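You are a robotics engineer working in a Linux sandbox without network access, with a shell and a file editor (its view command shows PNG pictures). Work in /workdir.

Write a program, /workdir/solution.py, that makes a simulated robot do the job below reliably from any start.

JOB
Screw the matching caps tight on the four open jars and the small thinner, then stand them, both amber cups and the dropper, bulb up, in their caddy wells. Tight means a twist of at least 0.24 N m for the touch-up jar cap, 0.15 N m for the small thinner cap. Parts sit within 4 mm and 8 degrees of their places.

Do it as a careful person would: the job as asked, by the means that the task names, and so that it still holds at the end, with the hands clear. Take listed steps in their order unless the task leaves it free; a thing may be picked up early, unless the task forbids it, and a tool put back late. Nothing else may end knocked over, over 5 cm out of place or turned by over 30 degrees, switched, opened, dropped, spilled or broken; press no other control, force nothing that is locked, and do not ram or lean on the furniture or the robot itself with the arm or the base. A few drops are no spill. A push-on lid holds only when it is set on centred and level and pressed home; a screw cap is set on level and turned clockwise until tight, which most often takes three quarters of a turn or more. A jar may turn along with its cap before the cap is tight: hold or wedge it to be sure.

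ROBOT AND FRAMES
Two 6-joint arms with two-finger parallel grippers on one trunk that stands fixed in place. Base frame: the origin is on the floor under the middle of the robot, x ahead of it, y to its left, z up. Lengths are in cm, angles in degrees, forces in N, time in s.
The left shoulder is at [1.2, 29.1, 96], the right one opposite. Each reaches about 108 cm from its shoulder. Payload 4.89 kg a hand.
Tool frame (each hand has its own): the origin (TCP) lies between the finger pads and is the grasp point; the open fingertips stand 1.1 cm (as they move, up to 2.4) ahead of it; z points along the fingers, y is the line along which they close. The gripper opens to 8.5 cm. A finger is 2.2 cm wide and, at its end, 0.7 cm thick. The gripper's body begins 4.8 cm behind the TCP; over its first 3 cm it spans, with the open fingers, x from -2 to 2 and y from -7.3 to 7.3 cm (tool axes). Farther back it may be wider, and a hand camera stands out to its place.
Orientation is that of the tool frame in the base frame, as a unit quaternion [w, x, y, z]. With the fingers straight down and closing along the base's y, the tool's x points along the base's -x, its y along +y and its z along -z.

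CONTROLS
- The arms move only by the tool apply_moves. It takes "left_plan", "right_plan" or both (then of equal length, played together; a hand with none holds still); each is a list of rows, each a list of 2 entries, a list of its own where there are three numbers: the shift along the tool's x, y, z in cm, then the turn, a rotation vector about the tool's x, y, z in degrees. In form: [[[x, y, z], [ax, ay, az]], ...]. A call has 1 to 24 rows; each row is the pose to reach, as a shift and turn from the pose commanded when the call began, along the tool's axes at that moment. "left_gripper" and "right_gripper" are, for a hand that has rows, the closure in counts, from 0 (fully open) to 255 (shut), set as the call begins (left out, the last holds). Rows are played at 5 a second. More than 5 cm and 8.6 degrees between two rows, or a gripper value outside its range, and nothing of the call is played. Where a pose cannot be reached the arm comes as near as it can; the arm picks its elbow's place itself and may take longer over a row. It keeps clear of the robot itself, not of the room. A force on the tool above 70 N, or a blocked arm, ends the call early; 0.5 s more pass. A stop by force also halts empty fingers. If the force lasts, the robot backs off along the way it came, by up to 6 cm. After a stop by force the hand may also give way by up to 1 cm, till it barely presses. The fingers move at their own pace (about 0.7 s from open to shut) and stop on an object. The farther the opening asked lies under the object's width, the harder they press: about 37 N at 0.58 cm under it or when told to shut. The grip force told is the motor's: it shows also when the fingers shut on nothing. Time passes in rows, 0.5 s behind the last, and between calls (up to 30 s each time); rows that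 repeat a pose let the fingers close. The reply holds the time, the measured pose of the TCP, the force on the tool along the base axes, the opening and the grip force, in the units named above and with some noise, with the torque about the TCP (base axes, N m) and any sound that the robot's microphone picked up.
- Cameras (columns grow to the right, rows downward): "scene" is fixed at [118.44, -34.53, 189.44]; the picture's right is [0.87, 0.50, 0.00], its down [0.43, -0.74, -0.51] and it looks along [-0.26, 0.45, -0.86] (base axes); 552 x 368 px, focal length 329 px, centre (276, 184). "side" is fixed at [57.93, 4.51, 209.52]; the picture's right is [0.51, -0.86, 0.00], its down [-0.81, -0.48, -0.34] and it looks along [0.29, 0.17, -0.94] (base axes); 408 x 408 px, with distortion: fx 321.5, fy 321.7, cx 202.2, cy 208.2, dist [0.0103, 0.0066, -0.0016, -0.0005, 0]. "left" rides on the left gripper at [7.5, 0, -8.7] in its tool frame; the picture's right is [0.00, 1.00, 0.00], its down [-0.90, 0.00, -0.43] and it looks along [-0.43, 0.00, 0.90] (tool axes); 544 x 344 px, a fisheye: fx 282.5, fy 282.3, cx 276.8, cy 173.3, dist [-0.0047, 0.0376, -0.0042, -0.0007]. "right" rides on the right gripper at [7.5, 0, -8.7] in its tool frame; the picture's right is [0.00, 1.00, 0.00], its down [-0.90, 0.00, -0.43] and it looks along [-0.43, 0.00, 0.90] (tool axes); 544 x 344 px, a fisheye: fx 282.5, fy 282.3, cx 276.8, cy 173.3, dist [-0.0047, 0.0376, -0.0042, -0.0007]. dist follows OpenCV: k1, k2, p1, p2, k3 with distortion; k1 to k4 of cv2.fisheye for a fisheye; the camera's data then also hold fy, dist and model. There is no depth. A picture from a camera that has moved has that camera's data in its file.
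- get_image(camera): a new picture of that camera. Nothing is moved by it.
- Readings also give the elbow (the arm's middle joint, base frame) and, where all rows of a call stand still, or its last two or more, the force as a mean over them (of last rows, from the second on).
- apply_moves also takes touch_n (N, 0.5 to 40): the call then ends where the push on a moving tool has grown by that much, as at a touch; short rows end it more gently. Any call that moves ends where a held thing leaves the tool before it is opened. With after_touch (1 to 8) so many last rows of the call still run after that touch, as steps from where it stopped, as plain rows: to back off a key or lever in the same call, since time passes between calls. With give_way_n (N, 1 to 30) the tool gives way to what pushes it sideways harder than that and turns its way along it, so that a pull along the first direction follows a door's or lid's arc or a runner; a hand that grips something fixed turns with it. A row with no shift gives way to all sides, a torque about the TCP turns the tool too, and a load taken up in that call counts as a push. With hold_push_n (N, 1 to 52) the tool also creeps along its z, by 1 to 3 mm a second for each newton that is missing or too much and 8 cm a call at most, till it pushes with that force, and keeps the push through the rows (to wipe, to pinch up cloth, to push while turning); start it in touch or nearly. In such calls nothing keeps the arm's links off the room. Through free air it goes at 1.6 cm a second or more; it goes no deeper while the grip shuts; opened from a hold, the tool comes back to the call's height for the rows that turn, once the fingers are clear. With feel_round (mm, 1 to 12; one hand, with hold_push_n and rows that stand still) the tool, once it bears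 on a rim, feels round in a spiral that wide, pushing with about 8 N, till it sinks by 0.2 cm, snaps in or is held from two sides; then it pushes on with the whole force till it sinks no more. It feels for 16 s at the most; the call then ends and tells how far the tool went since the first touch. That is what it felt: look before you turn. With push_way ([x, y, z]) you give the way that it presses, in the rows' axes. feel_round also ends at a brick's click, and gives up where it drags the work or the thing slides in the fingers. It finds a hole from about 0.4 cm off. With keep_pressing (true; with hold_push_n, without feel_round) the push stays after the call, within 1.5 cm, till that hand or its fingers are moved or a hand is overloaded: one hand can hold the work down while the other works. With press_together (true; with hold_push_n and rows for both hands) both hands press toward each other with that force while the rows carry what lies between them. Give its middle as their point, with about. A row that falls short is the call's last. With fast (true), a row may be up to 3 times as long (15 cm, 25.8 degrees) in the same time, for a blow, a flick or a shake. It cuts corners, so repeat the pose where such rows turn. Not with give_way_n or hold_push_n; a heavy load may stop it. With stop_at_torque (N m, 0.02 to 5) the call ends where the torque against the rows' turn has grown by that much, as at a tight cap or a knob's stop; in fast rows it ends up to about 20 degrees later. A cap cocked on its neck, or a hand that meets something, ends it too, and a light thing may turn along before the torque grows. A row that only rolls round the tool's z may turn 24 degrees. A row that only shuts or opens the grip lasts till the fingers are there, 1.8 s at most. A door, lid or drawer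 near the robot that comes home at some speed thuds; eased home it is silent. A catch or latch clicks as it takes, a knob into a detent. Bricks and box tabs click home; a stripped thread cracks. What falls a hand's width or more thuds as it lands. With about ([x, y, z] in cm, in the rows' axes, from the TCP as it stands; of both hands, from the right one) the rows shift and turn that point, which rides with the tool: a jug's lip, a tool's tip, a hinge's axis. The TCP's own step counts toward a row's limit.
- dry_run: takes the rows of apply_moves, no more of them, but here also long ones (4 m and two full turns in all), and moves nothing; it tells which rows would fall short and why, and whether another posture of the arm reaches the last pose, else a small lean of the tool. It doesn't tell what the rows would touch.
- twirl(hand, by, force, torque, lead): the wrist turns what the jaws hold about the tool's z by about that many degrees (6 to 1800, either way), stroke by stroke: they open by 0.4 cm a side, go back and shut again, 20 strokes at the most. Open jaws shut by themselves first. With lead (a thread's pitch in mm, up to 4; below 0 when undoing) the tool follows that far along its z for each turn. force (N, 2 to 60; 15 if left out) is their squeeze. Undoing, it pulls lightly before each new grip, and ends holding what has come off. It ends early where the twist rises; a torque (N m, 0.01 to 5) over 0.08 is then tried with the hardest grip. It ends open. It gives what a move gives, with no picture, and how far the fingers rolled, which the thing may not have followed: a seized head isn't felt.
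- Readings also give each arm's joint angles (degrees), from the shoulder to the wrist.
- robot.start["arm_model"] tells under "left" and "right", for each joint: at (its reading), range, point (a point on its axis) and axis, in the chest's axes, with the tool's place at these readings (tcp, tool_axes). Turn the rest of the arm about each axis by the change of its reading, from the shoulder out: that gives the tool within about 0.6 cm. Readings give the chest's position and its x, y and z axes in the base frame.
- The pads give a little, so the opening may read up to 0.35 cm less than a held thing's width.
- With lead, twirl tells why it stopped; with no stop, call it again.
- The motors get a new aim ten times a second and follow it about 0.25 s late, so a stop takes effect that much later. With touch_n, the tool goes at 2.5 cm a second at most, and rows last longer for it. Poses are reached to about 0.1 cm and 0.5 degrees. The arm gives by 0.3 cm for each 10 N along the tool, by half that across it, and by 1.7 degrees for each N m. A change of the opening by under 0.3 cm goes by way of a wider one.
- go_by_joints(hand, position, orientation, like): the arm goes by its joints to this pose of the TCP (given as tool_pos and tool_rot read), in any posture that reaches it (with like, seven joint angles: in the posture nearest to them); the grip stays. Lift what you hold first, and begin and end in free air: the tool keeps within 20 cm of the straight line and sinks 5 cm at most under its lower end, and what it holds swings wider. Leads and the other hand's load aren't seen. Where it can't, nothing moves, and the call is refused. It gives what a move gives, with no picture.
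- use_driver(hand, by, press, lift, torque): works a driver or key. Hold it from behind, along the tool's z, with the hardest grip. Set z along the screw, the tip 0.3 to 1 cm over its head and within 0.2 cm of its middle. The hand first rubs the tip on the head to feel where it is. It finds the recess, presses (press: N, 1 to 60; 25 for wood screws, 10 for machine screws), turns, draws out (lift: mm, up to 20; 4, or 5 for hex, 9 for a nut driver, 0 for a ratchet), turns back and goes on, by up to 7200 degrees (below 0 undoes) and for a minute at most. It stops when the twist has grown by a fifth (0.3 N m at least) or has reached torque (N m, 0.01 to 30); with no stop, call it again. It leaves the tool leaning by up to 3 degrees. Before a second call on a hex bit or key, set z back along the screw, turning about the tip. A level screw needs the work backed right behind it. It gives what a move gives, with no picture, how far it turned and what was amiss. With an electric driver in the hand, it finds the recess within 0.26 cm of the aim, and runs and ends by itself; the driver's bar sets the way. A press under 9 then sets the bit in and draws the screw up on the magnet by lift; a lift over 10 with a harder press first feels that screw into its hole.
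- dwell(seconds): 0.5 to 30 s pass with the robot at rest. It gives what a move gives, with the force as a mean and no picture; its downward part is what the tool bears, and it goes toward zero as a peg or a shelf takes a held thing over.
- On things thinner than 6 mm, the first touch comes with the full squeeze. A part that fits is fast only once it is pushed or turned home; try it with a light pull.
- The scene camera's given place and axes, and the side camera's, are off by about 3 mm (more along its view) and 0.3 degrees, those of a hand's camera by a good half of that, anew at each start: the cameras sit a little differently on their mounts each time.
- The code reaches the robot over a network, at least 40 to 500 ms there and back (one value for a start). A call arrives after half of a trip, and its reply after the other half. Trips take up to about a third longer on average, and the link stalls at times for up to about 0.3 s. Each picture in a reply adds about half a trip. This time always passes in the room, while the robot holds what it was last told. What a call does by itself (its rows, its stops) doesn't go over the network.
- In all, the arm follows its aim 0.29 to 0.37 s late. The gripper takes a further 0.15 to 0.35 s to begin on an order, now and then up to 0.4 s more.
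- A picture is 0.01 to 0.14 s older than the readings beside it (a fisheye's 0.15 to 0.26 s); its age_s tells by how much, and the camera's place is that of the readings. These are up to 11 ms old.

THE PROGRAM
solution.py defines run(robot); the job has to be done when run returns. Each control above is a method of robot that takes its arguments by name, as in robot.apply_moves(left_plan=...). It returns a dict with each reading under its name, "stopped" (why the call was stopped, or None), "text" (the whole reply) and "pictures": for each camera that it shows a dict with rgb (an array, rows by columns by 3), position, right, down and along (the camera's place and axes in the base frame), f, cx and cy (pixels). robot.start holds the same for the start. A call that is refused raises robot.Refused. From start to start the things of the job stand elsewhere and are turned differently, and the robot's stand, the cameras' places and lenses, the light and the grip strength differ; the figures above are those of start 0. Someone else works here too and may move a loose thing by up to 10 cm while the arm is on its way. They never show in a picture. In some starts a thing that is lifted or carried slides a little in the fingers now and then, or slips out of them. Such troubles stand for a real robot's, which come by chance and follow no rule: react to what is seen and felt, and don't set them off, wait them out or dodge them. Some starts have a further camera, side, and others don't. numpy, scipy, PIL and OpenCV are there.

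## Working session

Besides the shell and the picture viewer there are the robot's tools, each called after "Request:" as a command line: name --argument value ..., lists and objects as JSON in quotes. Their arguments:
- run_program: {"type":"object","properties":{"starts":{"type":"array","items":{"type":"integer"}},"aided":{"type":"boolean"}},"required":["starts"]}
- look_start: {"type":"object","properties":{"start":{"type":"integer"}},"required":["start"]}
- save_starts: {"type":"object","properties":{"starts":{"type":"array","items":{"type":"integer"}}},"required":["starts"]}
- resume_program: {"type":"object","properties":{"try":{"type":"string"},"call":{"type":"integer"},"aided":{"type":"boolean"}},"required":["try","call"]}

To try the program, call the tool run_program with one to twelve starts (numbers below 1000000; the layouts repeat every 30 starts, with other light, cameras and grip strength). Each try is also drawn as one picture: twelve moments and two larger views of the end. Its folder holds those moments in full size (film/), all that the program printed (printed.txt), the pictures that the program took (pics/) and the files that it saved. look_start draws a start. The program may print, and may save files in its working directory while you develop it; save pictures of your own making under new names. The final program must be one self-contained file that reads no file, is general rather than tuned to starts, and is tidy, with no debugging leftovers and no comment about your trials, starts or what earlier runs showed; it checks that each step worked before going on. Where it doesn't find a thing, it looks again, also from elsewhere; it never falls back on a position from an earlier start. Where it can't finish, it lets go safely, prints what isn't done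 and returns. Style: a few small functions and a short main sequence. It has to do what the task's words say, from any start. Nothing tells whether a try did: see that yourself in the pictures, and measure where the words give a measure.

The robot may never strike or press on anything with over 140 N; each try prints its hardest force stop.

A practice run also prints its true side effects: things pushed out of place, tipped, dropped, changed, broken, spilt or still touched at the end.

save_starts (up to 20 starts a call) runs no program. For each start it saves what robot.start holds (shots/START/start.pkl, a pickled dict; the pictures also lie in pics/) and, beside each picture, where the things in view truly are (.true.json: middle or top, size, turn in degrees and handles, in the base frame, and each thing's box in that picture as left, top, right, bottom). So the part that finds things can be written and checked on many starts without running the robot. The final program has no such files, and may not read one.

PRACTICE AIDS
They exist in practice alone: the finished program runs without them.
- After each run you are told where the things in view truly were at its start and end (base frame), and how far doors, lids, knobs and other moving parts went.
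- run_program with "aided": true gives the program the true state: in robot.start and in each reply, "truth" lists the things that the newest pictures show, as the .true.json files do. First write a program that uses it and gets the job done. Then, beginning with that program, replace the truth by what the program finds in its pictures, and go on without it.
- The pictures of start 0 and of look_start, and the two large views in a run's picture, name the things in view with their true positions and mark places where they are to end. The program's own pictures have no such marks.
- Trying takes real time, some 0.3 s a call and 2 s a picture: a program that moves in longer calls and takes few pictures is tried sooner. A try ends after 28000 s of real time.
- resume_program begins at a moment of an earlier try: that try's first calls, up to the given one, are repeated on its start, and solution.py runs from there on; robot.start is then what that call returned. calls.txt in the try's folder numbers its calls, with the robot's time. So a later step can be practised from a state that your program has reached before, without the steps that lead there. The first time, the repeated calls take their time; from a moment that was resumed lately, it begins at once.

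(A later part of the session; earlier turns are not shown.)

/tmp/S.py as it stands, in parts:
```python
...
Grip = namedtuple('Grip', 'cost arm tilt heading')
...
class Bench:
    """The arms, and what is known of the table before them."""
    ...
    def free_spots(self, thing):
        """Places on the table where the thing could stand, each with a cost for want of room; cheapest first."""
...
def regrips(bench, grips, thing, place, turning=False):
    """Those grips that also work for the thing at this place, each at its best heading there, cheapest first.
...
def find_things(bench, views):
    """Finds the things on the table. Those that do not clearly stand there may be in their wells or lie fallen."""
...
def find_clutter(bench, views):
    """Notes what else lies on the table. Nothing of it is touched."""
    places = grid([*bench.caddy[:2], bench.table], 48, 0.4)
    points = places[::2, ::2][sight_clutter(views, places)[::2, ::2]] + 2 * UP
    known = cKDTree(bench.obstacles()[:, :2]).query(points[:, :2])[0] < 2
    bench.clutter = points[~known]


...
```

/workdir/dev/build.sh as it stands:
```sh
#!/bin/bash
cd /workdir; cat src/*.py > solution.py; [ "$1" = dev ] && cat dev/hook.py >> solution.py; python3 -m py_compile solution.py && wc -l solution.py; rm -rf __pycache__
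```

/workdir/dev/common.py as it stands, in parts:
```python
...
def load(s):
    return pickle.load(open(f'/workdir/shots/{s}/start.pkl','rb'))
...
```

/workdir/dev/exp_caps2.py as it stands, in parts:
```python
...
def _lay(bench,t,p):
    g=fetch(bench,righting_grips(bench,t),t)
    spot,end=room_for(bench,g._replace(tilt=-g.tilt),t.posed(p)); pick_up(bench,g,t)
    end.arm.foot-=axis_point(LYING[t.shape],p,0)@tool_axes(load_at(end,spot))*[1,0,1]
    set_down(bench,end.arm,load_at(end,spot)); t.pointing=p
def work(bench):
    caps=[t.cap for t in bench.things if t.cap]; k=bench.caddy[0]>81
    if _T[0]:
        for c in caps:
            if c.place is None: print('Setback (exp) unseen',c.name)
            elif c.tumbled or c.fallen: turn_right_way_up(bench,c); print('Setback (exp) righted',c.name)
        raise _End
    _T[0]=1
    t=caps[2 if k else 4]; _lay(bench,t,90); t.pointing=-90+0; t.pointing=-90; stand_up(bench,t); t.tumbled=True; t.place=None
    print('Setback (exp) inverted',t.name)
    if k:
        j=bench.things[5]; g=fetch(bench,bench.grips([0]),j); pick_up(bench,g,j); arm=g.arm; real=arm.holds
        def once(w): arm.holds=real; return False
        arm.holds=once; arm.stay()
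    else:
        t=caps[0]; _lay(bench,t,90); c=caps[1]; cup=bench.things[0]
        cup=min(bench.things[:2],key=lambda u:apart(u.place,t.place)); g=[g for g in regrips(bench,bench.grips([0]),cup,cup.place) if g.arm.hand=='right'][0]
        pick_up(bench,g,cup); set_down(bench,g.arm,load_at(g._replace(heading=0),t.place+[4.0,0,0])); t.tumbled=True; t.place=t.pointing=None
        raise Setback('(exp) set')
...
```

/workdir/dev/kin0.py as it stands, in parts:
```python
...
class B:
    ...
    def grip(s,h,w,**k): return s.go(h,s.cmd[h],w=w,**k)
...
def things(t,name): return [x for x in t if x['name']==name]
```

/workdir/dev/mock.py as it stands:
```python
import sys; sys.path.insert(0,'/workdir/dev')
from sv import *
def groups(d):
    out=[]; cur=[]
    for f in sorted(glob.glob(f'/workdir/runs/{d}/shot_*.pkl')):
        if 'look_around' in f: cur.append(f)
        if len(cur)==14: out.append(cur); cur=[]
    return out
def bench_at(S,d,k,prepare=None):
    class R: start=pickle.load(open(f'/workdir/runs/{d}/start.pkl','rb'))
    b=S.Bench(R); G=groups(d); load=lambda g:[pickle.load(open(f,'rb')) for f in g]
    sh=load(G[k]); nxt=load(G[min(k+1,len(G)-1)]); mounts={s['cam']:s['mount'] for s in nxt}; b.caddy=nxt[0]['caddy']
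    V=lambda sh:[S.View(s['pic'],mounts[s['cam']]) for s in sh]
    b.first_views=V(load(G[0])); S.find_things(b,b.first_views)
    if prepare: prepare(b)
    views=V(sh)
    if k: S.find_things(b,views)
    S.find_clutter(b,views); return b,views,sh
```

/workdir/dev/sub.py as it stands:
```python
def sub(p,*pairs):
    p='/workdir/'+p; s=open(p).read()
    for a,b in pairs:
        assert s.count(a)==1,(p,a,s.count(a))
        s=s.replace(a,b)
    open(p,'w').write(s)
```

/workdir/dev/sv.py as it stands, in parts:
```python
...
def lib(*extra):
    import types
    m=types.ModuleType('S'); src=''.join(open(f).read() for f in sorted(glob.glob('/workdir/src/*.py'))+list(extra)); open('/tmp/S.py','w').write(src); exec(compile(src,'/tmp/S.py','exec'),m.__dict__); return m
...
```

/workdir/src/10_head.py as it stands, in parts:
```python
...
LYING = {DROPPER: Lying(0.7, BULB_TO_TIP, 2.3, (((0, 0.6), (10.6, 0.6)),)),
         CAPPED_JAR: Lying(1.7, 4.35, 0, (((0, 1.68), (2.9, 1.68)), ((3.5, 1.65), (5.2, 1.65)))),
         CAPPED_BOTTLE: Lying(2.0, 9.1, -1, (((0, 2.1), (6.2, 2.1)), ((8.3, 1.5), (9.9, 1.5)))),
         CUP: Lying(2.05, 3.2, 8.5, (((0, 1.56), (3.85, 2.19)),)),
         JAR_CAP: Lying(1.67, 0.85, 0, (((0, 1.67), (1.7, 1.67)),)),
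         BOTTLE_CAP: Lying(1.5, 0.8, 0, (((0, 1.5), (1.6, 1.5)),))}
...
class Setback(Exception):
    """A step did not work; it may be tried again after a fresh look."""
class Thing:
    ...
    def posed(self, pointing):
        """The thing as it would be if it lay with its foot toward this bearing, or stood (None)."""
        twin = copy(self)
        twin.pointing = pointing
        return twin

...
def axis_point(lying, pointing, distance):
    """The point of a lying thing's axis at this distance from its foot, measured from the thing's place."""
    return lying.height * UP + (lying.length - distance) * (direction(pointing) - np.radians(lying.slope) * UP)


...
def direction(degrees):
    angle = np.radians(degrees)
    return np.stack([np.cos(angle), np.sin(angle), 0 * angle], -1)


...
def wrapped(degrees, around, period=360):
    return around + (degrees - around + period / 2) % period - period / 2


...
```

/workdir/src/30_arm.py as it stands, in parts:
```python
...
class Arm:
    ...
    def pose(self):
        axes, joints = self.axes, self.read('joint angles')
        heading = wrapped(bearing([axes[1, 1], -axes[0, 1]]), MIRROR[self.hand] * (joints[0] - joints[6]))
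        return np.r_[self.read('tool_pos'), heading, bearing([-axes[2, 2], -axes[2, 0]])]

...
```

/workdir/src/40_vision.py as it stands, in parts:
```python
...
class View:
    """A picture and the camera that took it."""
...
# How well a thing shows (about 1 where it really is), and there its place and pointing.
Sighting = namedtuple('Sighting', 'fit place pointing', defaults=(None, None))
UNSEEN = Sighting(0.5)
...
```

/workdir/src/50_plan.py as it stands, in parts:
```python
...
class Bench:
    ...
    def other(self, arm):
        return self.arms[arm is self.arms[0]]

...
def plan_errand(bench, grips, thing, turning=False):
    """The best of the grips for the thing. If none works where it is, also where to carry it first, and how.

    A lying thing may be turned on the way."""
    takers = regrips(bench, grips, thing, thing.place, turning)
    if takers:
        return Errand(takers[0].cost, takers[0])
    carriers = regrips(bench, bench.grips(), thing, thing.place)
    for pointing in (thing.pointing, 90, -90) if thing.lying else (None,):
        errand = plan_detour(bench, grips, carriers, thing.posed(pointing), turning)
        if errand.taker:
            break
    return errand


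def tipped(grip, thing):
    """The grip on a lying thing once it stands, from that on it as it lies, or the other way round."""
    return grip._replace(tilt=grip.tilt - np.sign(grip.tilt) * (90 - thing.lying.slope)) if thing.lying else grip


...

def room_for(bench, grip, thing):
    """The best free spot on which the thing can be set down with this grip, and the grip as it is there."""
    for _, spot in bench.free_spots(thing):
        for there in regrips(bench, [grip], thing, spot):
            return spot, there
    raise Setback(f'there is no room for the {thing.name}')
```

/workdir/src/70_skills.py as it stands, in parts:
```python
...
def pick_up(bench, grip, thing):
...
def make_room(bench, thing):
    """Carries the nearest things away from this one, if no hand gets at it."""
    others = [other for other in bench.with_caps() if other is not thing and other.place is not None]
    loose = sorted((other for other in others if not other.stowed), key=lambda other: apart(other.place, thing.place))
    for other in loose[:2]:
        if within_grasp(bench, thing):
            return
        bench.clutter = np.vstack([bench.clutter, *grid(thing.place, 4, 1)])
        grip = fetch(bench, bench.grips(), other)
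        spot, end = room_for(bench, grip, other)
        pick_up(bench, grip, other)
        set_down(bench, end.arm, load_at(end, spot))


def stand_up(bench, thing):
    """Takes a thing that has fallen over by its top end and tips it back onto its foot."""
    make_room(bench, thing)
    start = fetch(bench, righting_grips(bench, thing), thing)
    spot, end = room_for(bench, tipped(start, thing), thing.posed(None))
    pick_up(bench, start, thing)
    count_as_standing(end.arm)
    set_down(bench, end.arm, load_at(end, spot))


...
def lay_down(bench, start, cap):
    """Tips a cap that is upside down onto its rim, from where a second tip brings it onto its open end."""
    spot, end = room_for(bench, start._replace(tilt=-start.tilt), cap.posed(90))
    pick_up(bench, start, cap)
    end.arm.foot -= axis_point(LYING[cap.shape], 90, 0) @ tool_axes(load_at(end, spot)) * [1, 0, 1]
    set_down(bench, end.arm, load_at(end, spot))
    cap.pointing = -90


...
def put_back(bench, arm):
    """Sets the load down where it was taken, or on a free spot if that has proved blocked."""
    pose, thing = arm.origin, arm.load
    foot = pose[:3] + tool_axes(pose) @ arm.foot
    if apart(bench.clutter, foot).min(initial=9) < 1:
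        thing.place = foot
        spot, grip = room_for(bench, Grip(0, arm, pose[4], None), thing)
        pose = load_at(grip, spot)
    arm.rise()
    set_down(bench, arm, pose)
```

Request:
run_program --starts '[5,6]' --aided true

```text
start 5: the program ran to its end; ended at 374 s after 199 calls; force stops 0; side effects: none; picture: runs/029_start5/film.png
truly, at the start (base frame, cm): paint caddy middle [78.0, -1.5, 75.2], turned -90.0 degrees; touch-up jar middle [71.6, 15.0, 76.4], turned 169.0 degrees; touch-up jar middle [80.3, 14.1, 76.4], turned -98.0 degrees; touch-up jar middle [73.4, 32.6, 76.4], turned 9.0 degrees; touch-up jar middle [87.1, 26.5, 76.4], turned -78.0 degrees; small thinner bottle middle [71.9, 23.6, 78.8], turned -177.0 degrees; amber measuring cup middle [79.6, -19.3, 75.9], turned -33.0 degrees; amber measuring cup middle [83.6, -32.1, 75.9], turned 65.0 degrees; paint dropper middle [68.5, -1.8, 74.5], turned -5.0 degrees; touch-up jar cap middle [87.6, 1.6, 74.8], turned -66.0 degrees; touch-up jar cap middle [72.4, -16.0, 74.8], turned -99.0 degrees; touch-up jar cap middle [72.9, -22.9, 74.8], turned -71.0 degrees; touch-up jar cap middle [70.2, -28.7, 74.8], turned -178.0 degrees; small thinner cap middle [76.7, -29.7, 74.8], turned -88.0 degrees; left model wing middle [93.2, -22.0, 74.7], turned -90.0 degrees; kitchen scale tare button middle [101.8, -26.1, 75.9], slid to -0.0 (shut 0.0, open 0.2)
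truly, at the end (base frame, cm): paint caddy middle [78.0, -1.5, 75.2], turned -90.0 degrees; touch-up jar middle [71.6, 15.0, 76.4], turned 169.0 degrees; touch-up jar middle [80.3, 14.1, 76.4], turned -98.0 degrees; touch-up jar middle [73.4, 32.6, 76.4], turned 9.0 degrees; touch-up jar middle [87.1, 26.5, 76.4], turned -78.0 degrees; small thinner bottle middle [71.9, 23.6, 78.8], turned -177.0 degrees; amber measuring cup middle [76.6, -30.1, 75.9], turned -41.0 degrees; amber measuring cup middle [83.6, -32.1, 75.9], turned 65.0 degrees; paint dropper middle [68.5, -1.8, 74.5], turned -5.0 degrees; touch-up jar cap middle [87.6, 1.6, 74.8], turned -66.0 degrees; touch-up jar cap middle [72.4, -16.0, 74.8], turned -99.0 degrees; touch-up jar cap middle [72.9, -22.9, 74.8], turned -71.0 degrees; touch-up jar cap middle [70.2, -28.7, 74.8], turned -178.0 degrees; small thinner cap middle [86.9, 12.2, 74.8], turned 156.0 degrees
truly, parts that move: kitchen scale tare button slides from 0 (shut) to 2 (open) mm: -0 at the start, -0 to -0 on the way, -0 at the end
Setback (exp) inverted thinner cap
Setback: there is no room for the blue cap.
Setback: there is no room for the thinner cap.
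Setback: there is no room for the thinner cap.
Setback: there is no room for the thinner cap.
Not done: the first cup does not stand upright in its well.
Not done: the second cup does not stand upright in its well.
Not done: the dropper does not stand upright in its well.
Not done: the blue jar is not closed tight.
Not done: the blue jar does not stand upright in its well.
Not done: the red jar is not closed tight.
Not done: the red jar does not stand upright in its well.
Not done: the silver jar is not closed tight.
Not done: the silver jar does not stand upright in its well.
Not done: the black jar is not closed tight.
Not done: the black jar does not stand upright in its well.
Not done: the thinner is not closed tight.
Not done: the thinner does not stand upright in its well.
clock 374.4 surveys 4 dabs 0 twists []

start 6: the program ran to its end; ended at 402 s after 210 calls; force stops 0; side effects: none; picture: runs/029_start6/film.png
truly, at the start (base frame, cm): paint caddy middle [83.8, 13.0, 75.2], turned -90.0 degrees; touch-up jar middle [92.6, 28.6, 76.4], turned 149.0 degrees; touch-up jar middle [73.2, 43.7, 76.4], turned -112.0 degrees; touch-up jar middle [85.8, -1.3, 76.4], turned -124.0 degrees; touch-up jar middle [73.2, 26.9, 76.4], turned 149.0 degrees; small thinner bottle middle [80.9, 40.4, 78.8], turned 0.0 degrees; amber measuring cup middle [81.2, -16.0, 75.9], turned -100.0 degrees; amber measuring cup middle [89.6, -17.9, 75.9], turned 91.0 degrees; paint dropper middle [73.5, 13.2, 74.5], turned -5.0 degrees; touch-up jar cap middle [96.5, 6.6, 74.8], turned 116.0 degrees; touch-up jar cap middle [77.3, -2.2, 74.8], turned 48.0 degrees; touch-up jar cap middle [73.1, -12.1, 74.8], turned -117.0 degrees; touch-up jar cap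 middle [85.8, -8.6, 74.8], turned 43.0 degrees; small thinner cap middle [93.2, 14.9, 74.8], turned 97.0 degrees
truly, at the end (base frame, cm): paint caddy middle [83.8, 13.0, 75.2], turned -90.0 degrees; touch-up jar middle [92.6, 28.6, 76.4], turned 149.0 degrees; touch-up jar middle [73.3, 43.6, 76.4], turned -112.0 degrees; touch-up jar middle [85.8, -1.3, 76.4], turned -124.0 degrees; touch-up jar middle [73.2, 26.9, 76.4], turned 149.0 degrees; small thinner bottle middle [80.9, 40.4, 78.8], turned 0.0 degrees; amber measuring cup middle [81.2, -16.0, 75.9], turned -100.0 degrees; amber measuring cup middle [89.6, -17.9, 75.9], turned 91.0 degrees; paint dropper middle [73.5, 13.2, 74.5], turned -5.0 degrees; touch-up jar cap middle [96.5, 6.6, 74.8], turned 116.0 degrees; touch-up jar cap middle [73.4, -5.2, 74.8], turned -64.0 degrees; touch-up jar cap middle [73.1, -12.1, 74.8], turned -117.0 degrees; touch-up jar cap middle [85.8, -8.6, 74.8], turned 43.0 degrees; small thinner cap middle [93.2, 14.9, 74.8], turned 97.0 degrees; left model wing middle [98.2, -7.0, 74.7], turned -90.0 degrees; kitchen scale tare button middle [106.8, -11.1, 75.9], slid to -0.0 (shut 0.0, open 0.2)
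truly, parts that move: kitchen scale tare button slides from 0 (shut) to 2 (open) mm: -0 at the start, -0 to -0 on the way, -0 at the end
Setback (exp) inverted silver cap
Setback: the silver jar slipped in the fingers.
Setback: the silver cap is not where it was.
Setback (exp) righted silver cap
clock 402.2 surveys 3 dabs 0 twists []
```

```bash
cd /workdir; grep "^<< \(confirm\|is_upside\|sight_fallen\|sight_standing\)\|^Setback\|^>> \(lay_down\|stand_up\|make_room\|set_down\|pick_up\)" runs/029_start5/log.txt | sed 's/np.float64//g; s/array//g; s/Sighting//' | cut -c1-290 | head -32; echo; grep "^<< \(confirm\|is_upside\|sight_fallen\|sight_standing\)\|^Setback" runs/029_start6/log.txt | sed 's/np.float64//g; s/array//g; s/Sighting//' | cut -c1-290 | sed -n 7,16p
cat > dev/cap3.py <<'E'
import sys,time; sys.path.insert(0,'dev')
from mock import *
S=lib(); G=groups('029_start5')
class R: start=pickle.load(open('runs/029_start5/start.pkl','rb'))
b=S.Bench(R); sh=[pickle.load(open(f,'rb')) for f in G[0]]; nx=[pickle.load(open(f,'rb')) for f in G[1]]; m={s['cam']:s['mount'] for s in nx}; b.caddy=nx[0]['caddy']
V=[S.View(s['pic'],m[s['cam']]) for s in sh]; S.find_things(b,V); S.find_clutter(b,V)
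cap=b.things[3].cap
for arm in b.arms:
    for tilt in (45,-45):
        row=[]
        for p in range(0,360,30):
            t=cap.posed(p); sp=b.free_spots(t); n=sum(bool(S.regrips(b,[S.Grip(0,arm,tilt,None)],t,s)) for _,s in sp[::2]); row.append(n)
        print(arm.hand,tilt,len(sp),row)
E
python3 dev/cap3.py
```

```text
<< sight_standing {'first cup': 0.93, 'second cup': 1.12, 'blue jar': 1.12, 'red jar': 1.02, 'silver jar': 0.89, 'black jar': 1.04, 'thinner': 0.81, 'blue cap': 1.24, 'red cap': 1.36, 'silver cap': 0.93, 'black cap': 1.16, 'thinner cap': 1.02} cpu16.3
>> pick_up ('thinner cap', 'right tilt -45 head 149 cost 2.3')
<< confirm ('thinner cap', ([ 76.62, -29.72,  74.23]), ([ 76.57, -29.73,  74.23]), ('thi cap', ([-0.13, -0.03])), [(1.59), (1.59)], (0.01)) cpu0.1
>> set_down ('thinner cap', ([ 84.02, -24.56,  76.66,  90.  ,  45.  ]))
>> stand_up ('thinner cap', ([ 83.94, -22.6 ,  74.23]), -90)
>> make_room thinner cap
>> pick_up ('second cup', 'right tilt 0 head 7 cost 0.0')
<< confirm ('second cup', ([ 79.62, -19.32,  74.23]), ([ 79.6 , -19.37,  74.23]), ('cup', ([ 0.  , -0.07])), [(1.31), (1.31)], (0.01)) cpu0.1
>> set_down ('second cup', ([ 76.51, -30.02,  79.06,  -1.16,   0.  ]))
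>> pick_up ('thinner cap', 'right tilt -45 head 90 cost 3.4')
<< sight_fallen ('thinner cap', (fit=(1.3787491583896208), place=([ 83.89, -22.4 ,  74.23]), pointing=(267.99999999998477)), ('thi cap', ([-0.01,  0.  ]))) cpu1.3
>> set_down ('thinner cap', ([ 87.24,  10.84,  76.95, 100.76,  45.  ]))
Setback (exp) inverted thinner cap
Setback: there is no room for the blue cap.
<< sight_standing {'first cup': 0.91, 'second cup': 1.08, 'blue jar': 1.11, 'red jar': 0.97, 'silver jar': 0.91, 'black jar': 1.04, 'thinner': 0.84, 'blue cap': 1.25, 'red cap': 1.37, 'silver cap': 0.96, 'black cap': 1.19, 'thinner cap': 0.99} cpu18.1
<< confirm ('thinner cap', ([86.81, 12.06, 74.06]), ([86.81, 12.06, 74.06]), ('thi cap', ([-0.09, -0.14])), [(1.31), (1.31)], (0.02)) cpu0.1
<< is_upside_down ('thinner cap', np.True_, 'left tilt 45 head -116 cost 4.3') cpu0.1
>> lay_down thinner cap
Setback: there is no room for the thinner cap.
<< sight_standing {'first cup': 0.97, 'second cup': 1.04, 'blue jar': 1.05, 'red jar': 1.11, 'silver jar': 0.9, 'black jar': 1.07, 'thinner': 0.82, 'blue cap': 1.26, 'red cap': 1.37, 'silver cap': 0.93, 'black cap': 1.23, 'thinner cap': 1.0} cpu16.2
<< confirm ('thinner cap', ([86.81, 12.06, 74.05]), ([86.94, 12.21, 74.05]), ('thi cap', ([0.04, 0.01])), [(1.13), (1.14)], (0.02)) cpu0.1
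<< is_upside_down ('thinner cap', np.True_, 'left tilt -45 head 64 cost 4.3') cpu0.1
>> lay_down thinner cap
Setback: there is no room for the thinner cap.
<< sight_standing {'first cup': 0.98, 'second cup': 1.05, 'blue jar': 1.03, 'red jar': 0.8, 'silver jar': 0.79, 'black jar': 1.0, 'thinner': 0.75, 'blue cap': 1.24, 'red cap': 1.33, 'silver cap': 0.97, 'black cap': 1.17, 'thinner cap': 1.0} cpu17.7
<< confirm ('thinner cap', ([86.97, 12.24, 74.16]), ([87.06, 12.3 , 74.16]), ('thi cap', ([0.16, 0.1 ])), [(1.25), (1.25)], (0.02)) cpu0.1
<< is_upside_down ('thinner cap', np.True_, 'left tilt -45 head 64 cost 4.1') cpu0.1
>> lay_down thinner cap
Setback: there is no room for the thinner cap.

<< sight_standing {'first cup': 1.06, 'second cup': 0.9, 'blue jar': 1.17, 'red jar': 1.08, 'silver jar': 0.85, 'black jar': 1.16, 'thinner': 1.01, 'blue cap': 1.26, 'red cap': 1.2, 'silver cap': 1.04, 'black cap': 1.26, 'thinner cap': 1.23} cpu18.1
<< confirm ('silver cap', ([74.82, -2.27, 74.02]), ([74.9 , -2.23, 74.02]), None, [(1.01), (1.01)], (0.34)) cpu0.1
<< is_upside_down ('silver cap', np.True_, 'right tilt -45 head -70 cost 3.5') cpu0.1
<< confirm ('silver cap', ([74.9 , -2.23, 74.02]), None, None, [(0.03), (0.08)], (1.03)) cpu0.1
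Setback: the silver cap is not where it was.
<< sight_standing {'first cup': 1.05, 'second cup': 0.97, 'blue jar': 1.14, 'red jar': 1.03, 'silver jar': 1.03, 'black jar': 1.12, 'thinner': 0.98, 'blue cap': 1.28, 'red cap': 1.17, 'silver cap': 1.03, 'black cap': 1.25, 'thinner cap': 1.23} cpu17.6
<< confirm ('silver cap', ([79.45, -6.66, 73.96]), ([79.53, -6.82, 73.96]), ('jar cap', ([ 0.23, -0.22])), [(0.86), (0.86)], (0.3)) cpu0.1
<< is_upside_down ('silver cap', np.True_, 'right tilt -45 head 136 cost 3.4') cpu0.1
<< confirm ('silver cap', ([79.53, -6.82, 73.96]), ([79.59, -6.91, 73.96]), ('jar cap', ([ 0.29, -0.31])), [(0.85), (0.87)], (0.24)) cpu0.1
<< sight_fallen ('silver cap', (fit=(1.1175953226307591), place=([79.48, -6.92, 73.96]), pointing=(83.99999999999523)), ('jar cap', ([-0.02,  0.08]))) cpu1.2
left 45 83 [2, 0, 0, 0, 0, 0, 0, 0, 0, 0, 1, 0]
left -45 83 [2, 0, 0, 0, 0, 0, 0, 0, 0, 2, 1, 0]
right 45 83 [2, 4, 3, 4, 4, 0, 0, 0, 0, 0, 1, 0]
right -45 83 [0, 4, 3, 3, 1, 0, 0, 0, 0, 2, 1, 0]
```

```bash
cd /workdir && grep -n -B8 -A5 "^<< is_upside" runs/029_start6/log.txt | head -16 | cut -c1-200; grep -n -A12 "silver jar slipped" runs/029_start6/log.txt | cut -c1-150 | head -9; python3 - <<'E'
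import sys; sys.path.insert(0,'dev')
from sub import sub
sub('src/50_plan.py',
('''def room_for(bench, grip, thing):
    """The best free spot on which the thing can be set down with this grip, and the grip as it is there."""
    for _, spot in bench.free_spots(thing):
        for there in regrips(bench, [grip], thing, spot):
            return spot, there
    raise Setback(f'there is no room for the {thing.name}')
''','''def room_for(bench, grip, thing, pointings):
    """The best free spot on which this grip can set the thing down, posed as early in the list as may be.

    Also returns the grip as it is there."""
    for posed in map(thing.posed, pointings):
        for _, spot in bench.free_spots(posed):
            for there in regrips(bench, [grip], posed, spot):
                return spot, there
    raise Setback(f'there is no room for the {thing.name}')
'''),
("(thing.pointing, 90, -90) if thing.lying","(thing.pointing, 90, -90, 0, 45, -45, 135, -135) if thing.lying"),
('''def tipped(grip, thing):''','''def slant(grip):
    """The bearing toward which the fingers slant."""
    return grip.heading + 180 * (grip.tilt < 0)


def tipped(grip, thing):'''))
sub('src/70_skills.py',
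("room_for(bench, grip, other)","room_for(bench, grip, other, [other.pointing])"),
("room_for(bench, tipped(start, thing), thing.posed(None))","room_for(bench, tipped(start, thing), thing, [None])"),
("room_for(bench, Grip(0, arm, pose[4], None), thing)","room_for(bench, Grip(0, arm, pose[4], None), thing, [thing.pointing])"),
("room_for(bench, start._replace(tilt=-start.tilt), cap.posed(90))","room_for(bench, start._replace(tilt=-start.tilt), cap, slant(start) + np.arange(0, 360, 15))"),
("axis_point(LYING[cap.shape], 90, 0)","axis_point(LYING[cap.shape], slant(end), 0)"),
("    cap.pointing = -90\n","    cap.pointing = slant(end) + 180\n"))
sub('dev/exp_caps2.py',
("t.posed(p)); pick_up(bench,g,t)","t,p+np.arange(0,360,15)); pick_up(bench,g,t); p=slant(end)"),
("t.pointing=-90+0; t.pointing=-90;","t.pointing+=180;"),
("g._replace(heading=0),t.place+[4.0,0,0]","g._replace(heading=wrapped(t.pointing+90,0,180)),t.place+4.0*direction(wrapped(t.pointing+90,0,180))"))
E
awk 'length>120{print FILENAME":"FNR": "length}' src/*.py
```

```text
135-t213.2 r fast=True n16 p[ 75.52  -4.31  89.88 -69.8    0.07] F[0.7, -0.3, 0.4] M[0.02, -0.01, -0.01] w4.67 g0.1    []
136-SHOT 32 look_again
137-<< confirm ('silver cap', array([74.82, -2.27, 74.02]), array([74.9 , -2.23, 74.02]), None, [np.float64(1.01), np.float64(1.01)], np.float64(0.34)) cpu0.1
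138-t215.2 r fast=True open=0.0 n5 p[ 75.25  -3.03  88.34 -69.97 -45.07] F[-0.1, 0.3, 0.0] M[0.03, 0.01, 0.01] w0.0 g31.5    []
139-t217.9 r touch_n=4 n3 p[ 75.32  -3.04  83.34 -69.32 -45.11] F[0.3, 0.5, 0.0] M[0.03, -0.01, 0.0] w0.0 g30.9    []
140-t220.2 r touch_n=4 n5 p[ 75.12  -3.2   79.29 -69.9  -45.09] F[-0.1, 0.1, -0.3] M[0.03, 0.0, 0.04] w0.0 g31.1    [(jar cap [79.3 -6.6 74.8] 116.0 180)]
141-t222.4 r touch_n=4 n7 p[ 75.27  -3.25  77.32 -69.82 -44.55] F[0.5, -0.3, 0.5] M[0.01, -0.02, -0.02] w0.0 g30.3    [(jar cap [79.3 -6.6 74.8] 116.0 180)]
142-t223.7 r  n3 p[ 75.32  -3.17  83.28 -69.82 -44.55] F[-0.1, 0.0, 0.1] M[-0.03, -0.02, -0.02] w0.0 g30.5    [(jar cap [79.3 -6.6 74.8] 116.0 180)]
143:<< is_upside_down ('silver cap', np.True_, 'right tilt -45 head -70 cost 3.5') cpu0.1
144->> lay_down silver cap
145->> pick_up ('silver cap', 'right tilt -45 head -70 cost 3.5')
146-t225.8 r fast=True n7 p[ 75.76  -4.38  89.84 -69.38  -0.25] F[0.7, -0.8, -0.7] M[-0.01, -0.02, 0.02] w0.0 g30.7    [(jar cap [79.3 -6.6 74.8] 116.0 180)]
147-SHOT 33 look_again
148-<< confirm ('silver cap', array([74.9 , -2.23, 74.02]), None, None, [np.float64(0.03), np.float64(0.08)], np.float64(1.03)) cpu0.1
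--
184-t279.2 r fast=True n5 p[ 77.77  -5.07  89.7  136.06   0.19] F[0.0, 0.0, 0.0] M[0.04, -0.01, -0.01] w0.0 g30.7    [(jar cap [79.3 -6.6 74.8] 116.0 180)]
92:Setback: the silver jar slipped in the fingers.
93-t146.1 l  n3 p[73.31 43.67 92.13 12.63 -0.14] F[-0.1, 0.9, -0.2] M[0.0, 0.0, -0.02] w2.66 g37.6    []
94->> set_down ('silver jar', array([73.34, 43.66, 80.13, 12.63, -0.01]))
95-t147.0 l  n1 p[73.47 43.57 92.86 12.63 -0.14] F[-0.1, 0.4, -0.4] M[0.05, -0.02, 0.0] w2.66 g37.5    []
96-t150.8 l touch_n=4 n4 p[73.36 43.67 85.18 12.63  0.16] F[0.2, -0.3, -0.2] M[0.0, 0.03, 0.03] w2.66 g37.6    []
97-t153.3 l touch_n=4 n5 p[73.16 43.68 80.9  12.63  0.44] F[0.2, -0.1, -0.6] M[0.01, 0.01, 0.01] w2.66 g37.7    []
98-t154.4 l touch_n=4 n6 p[73.35 43.67 80.76 12.63 -0.14] F[0.1, -0.4, 1.3] M[0.02, 0.0, 0.04] w2.66 g37.9  stopped in row 3 (left hand): the force on
99-t156.1 l  open=3.0 n4 p[73.34 43.67 80.76 12.63 -0.14] F[0.8, 0.3, 0.2] M[-0.02, -0.04, 0.0] w3.03 g0.0    []
100-t157.5 l  open=4.1 n1 p[73.34 43.67 80.76 12.63 -0.14] F[-0.2, -0.5, -0.6] M[-0.01, 0.0, 0.01] w4.03 g0.0    []
```

```bash
cd /workdir && dev/build.sh && python3 -m py_compile solution.py && wc -l solution.py && awk 'length>120{print FILENAME": "FNR}' solution.py; python3 -m pyflakes solution.py 2>&1 | head; ls dev; ls
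```

```text
1482 solution.py
1482 solution.py
python3.13: No module named pyflakes
acc.py
base0.py
build.sh
bulb.py
cal0.py
cal2.py
cap1.py
cap2.py
cap3.py
chk1.py
close1.py
close2.py
common.py
crop.py
data.pkl
det0.py
det1.py
det2.py
det3.py
det4.py
det5.py
det6.py
drop.py
endpics.py
ends.py
exp_caps.py
exp_caps2.py
exp_drop.py
exp_drop2.py
exp_fall.py
exp_topple.py
fall.py
fall2.py
fall3.py
fall4.py
fall5.py
fall6.py
fall7.py
final.py
hook.py
inject.py
inject_drop.py
kin0.py
lag.py
lg.sh
looks.py
looks2.py
maps.pkl
mkdata.py
mkexp.sh
mock.py
mont.py
old
p1.py
p2.py
p3.py
p4.py
p5.py
p6.py
pbase.py
prof.py
replay.py
short.py
slides.py
solution_024.py
src_013
src_018
src_023
src_024
stats.py
sub.py
sv.py
tint1.py
tint2.py
tints.pkl
vis0.py
wells.py
__pycache__
dev
pics
runs
shots
solution.py
src
start0
```

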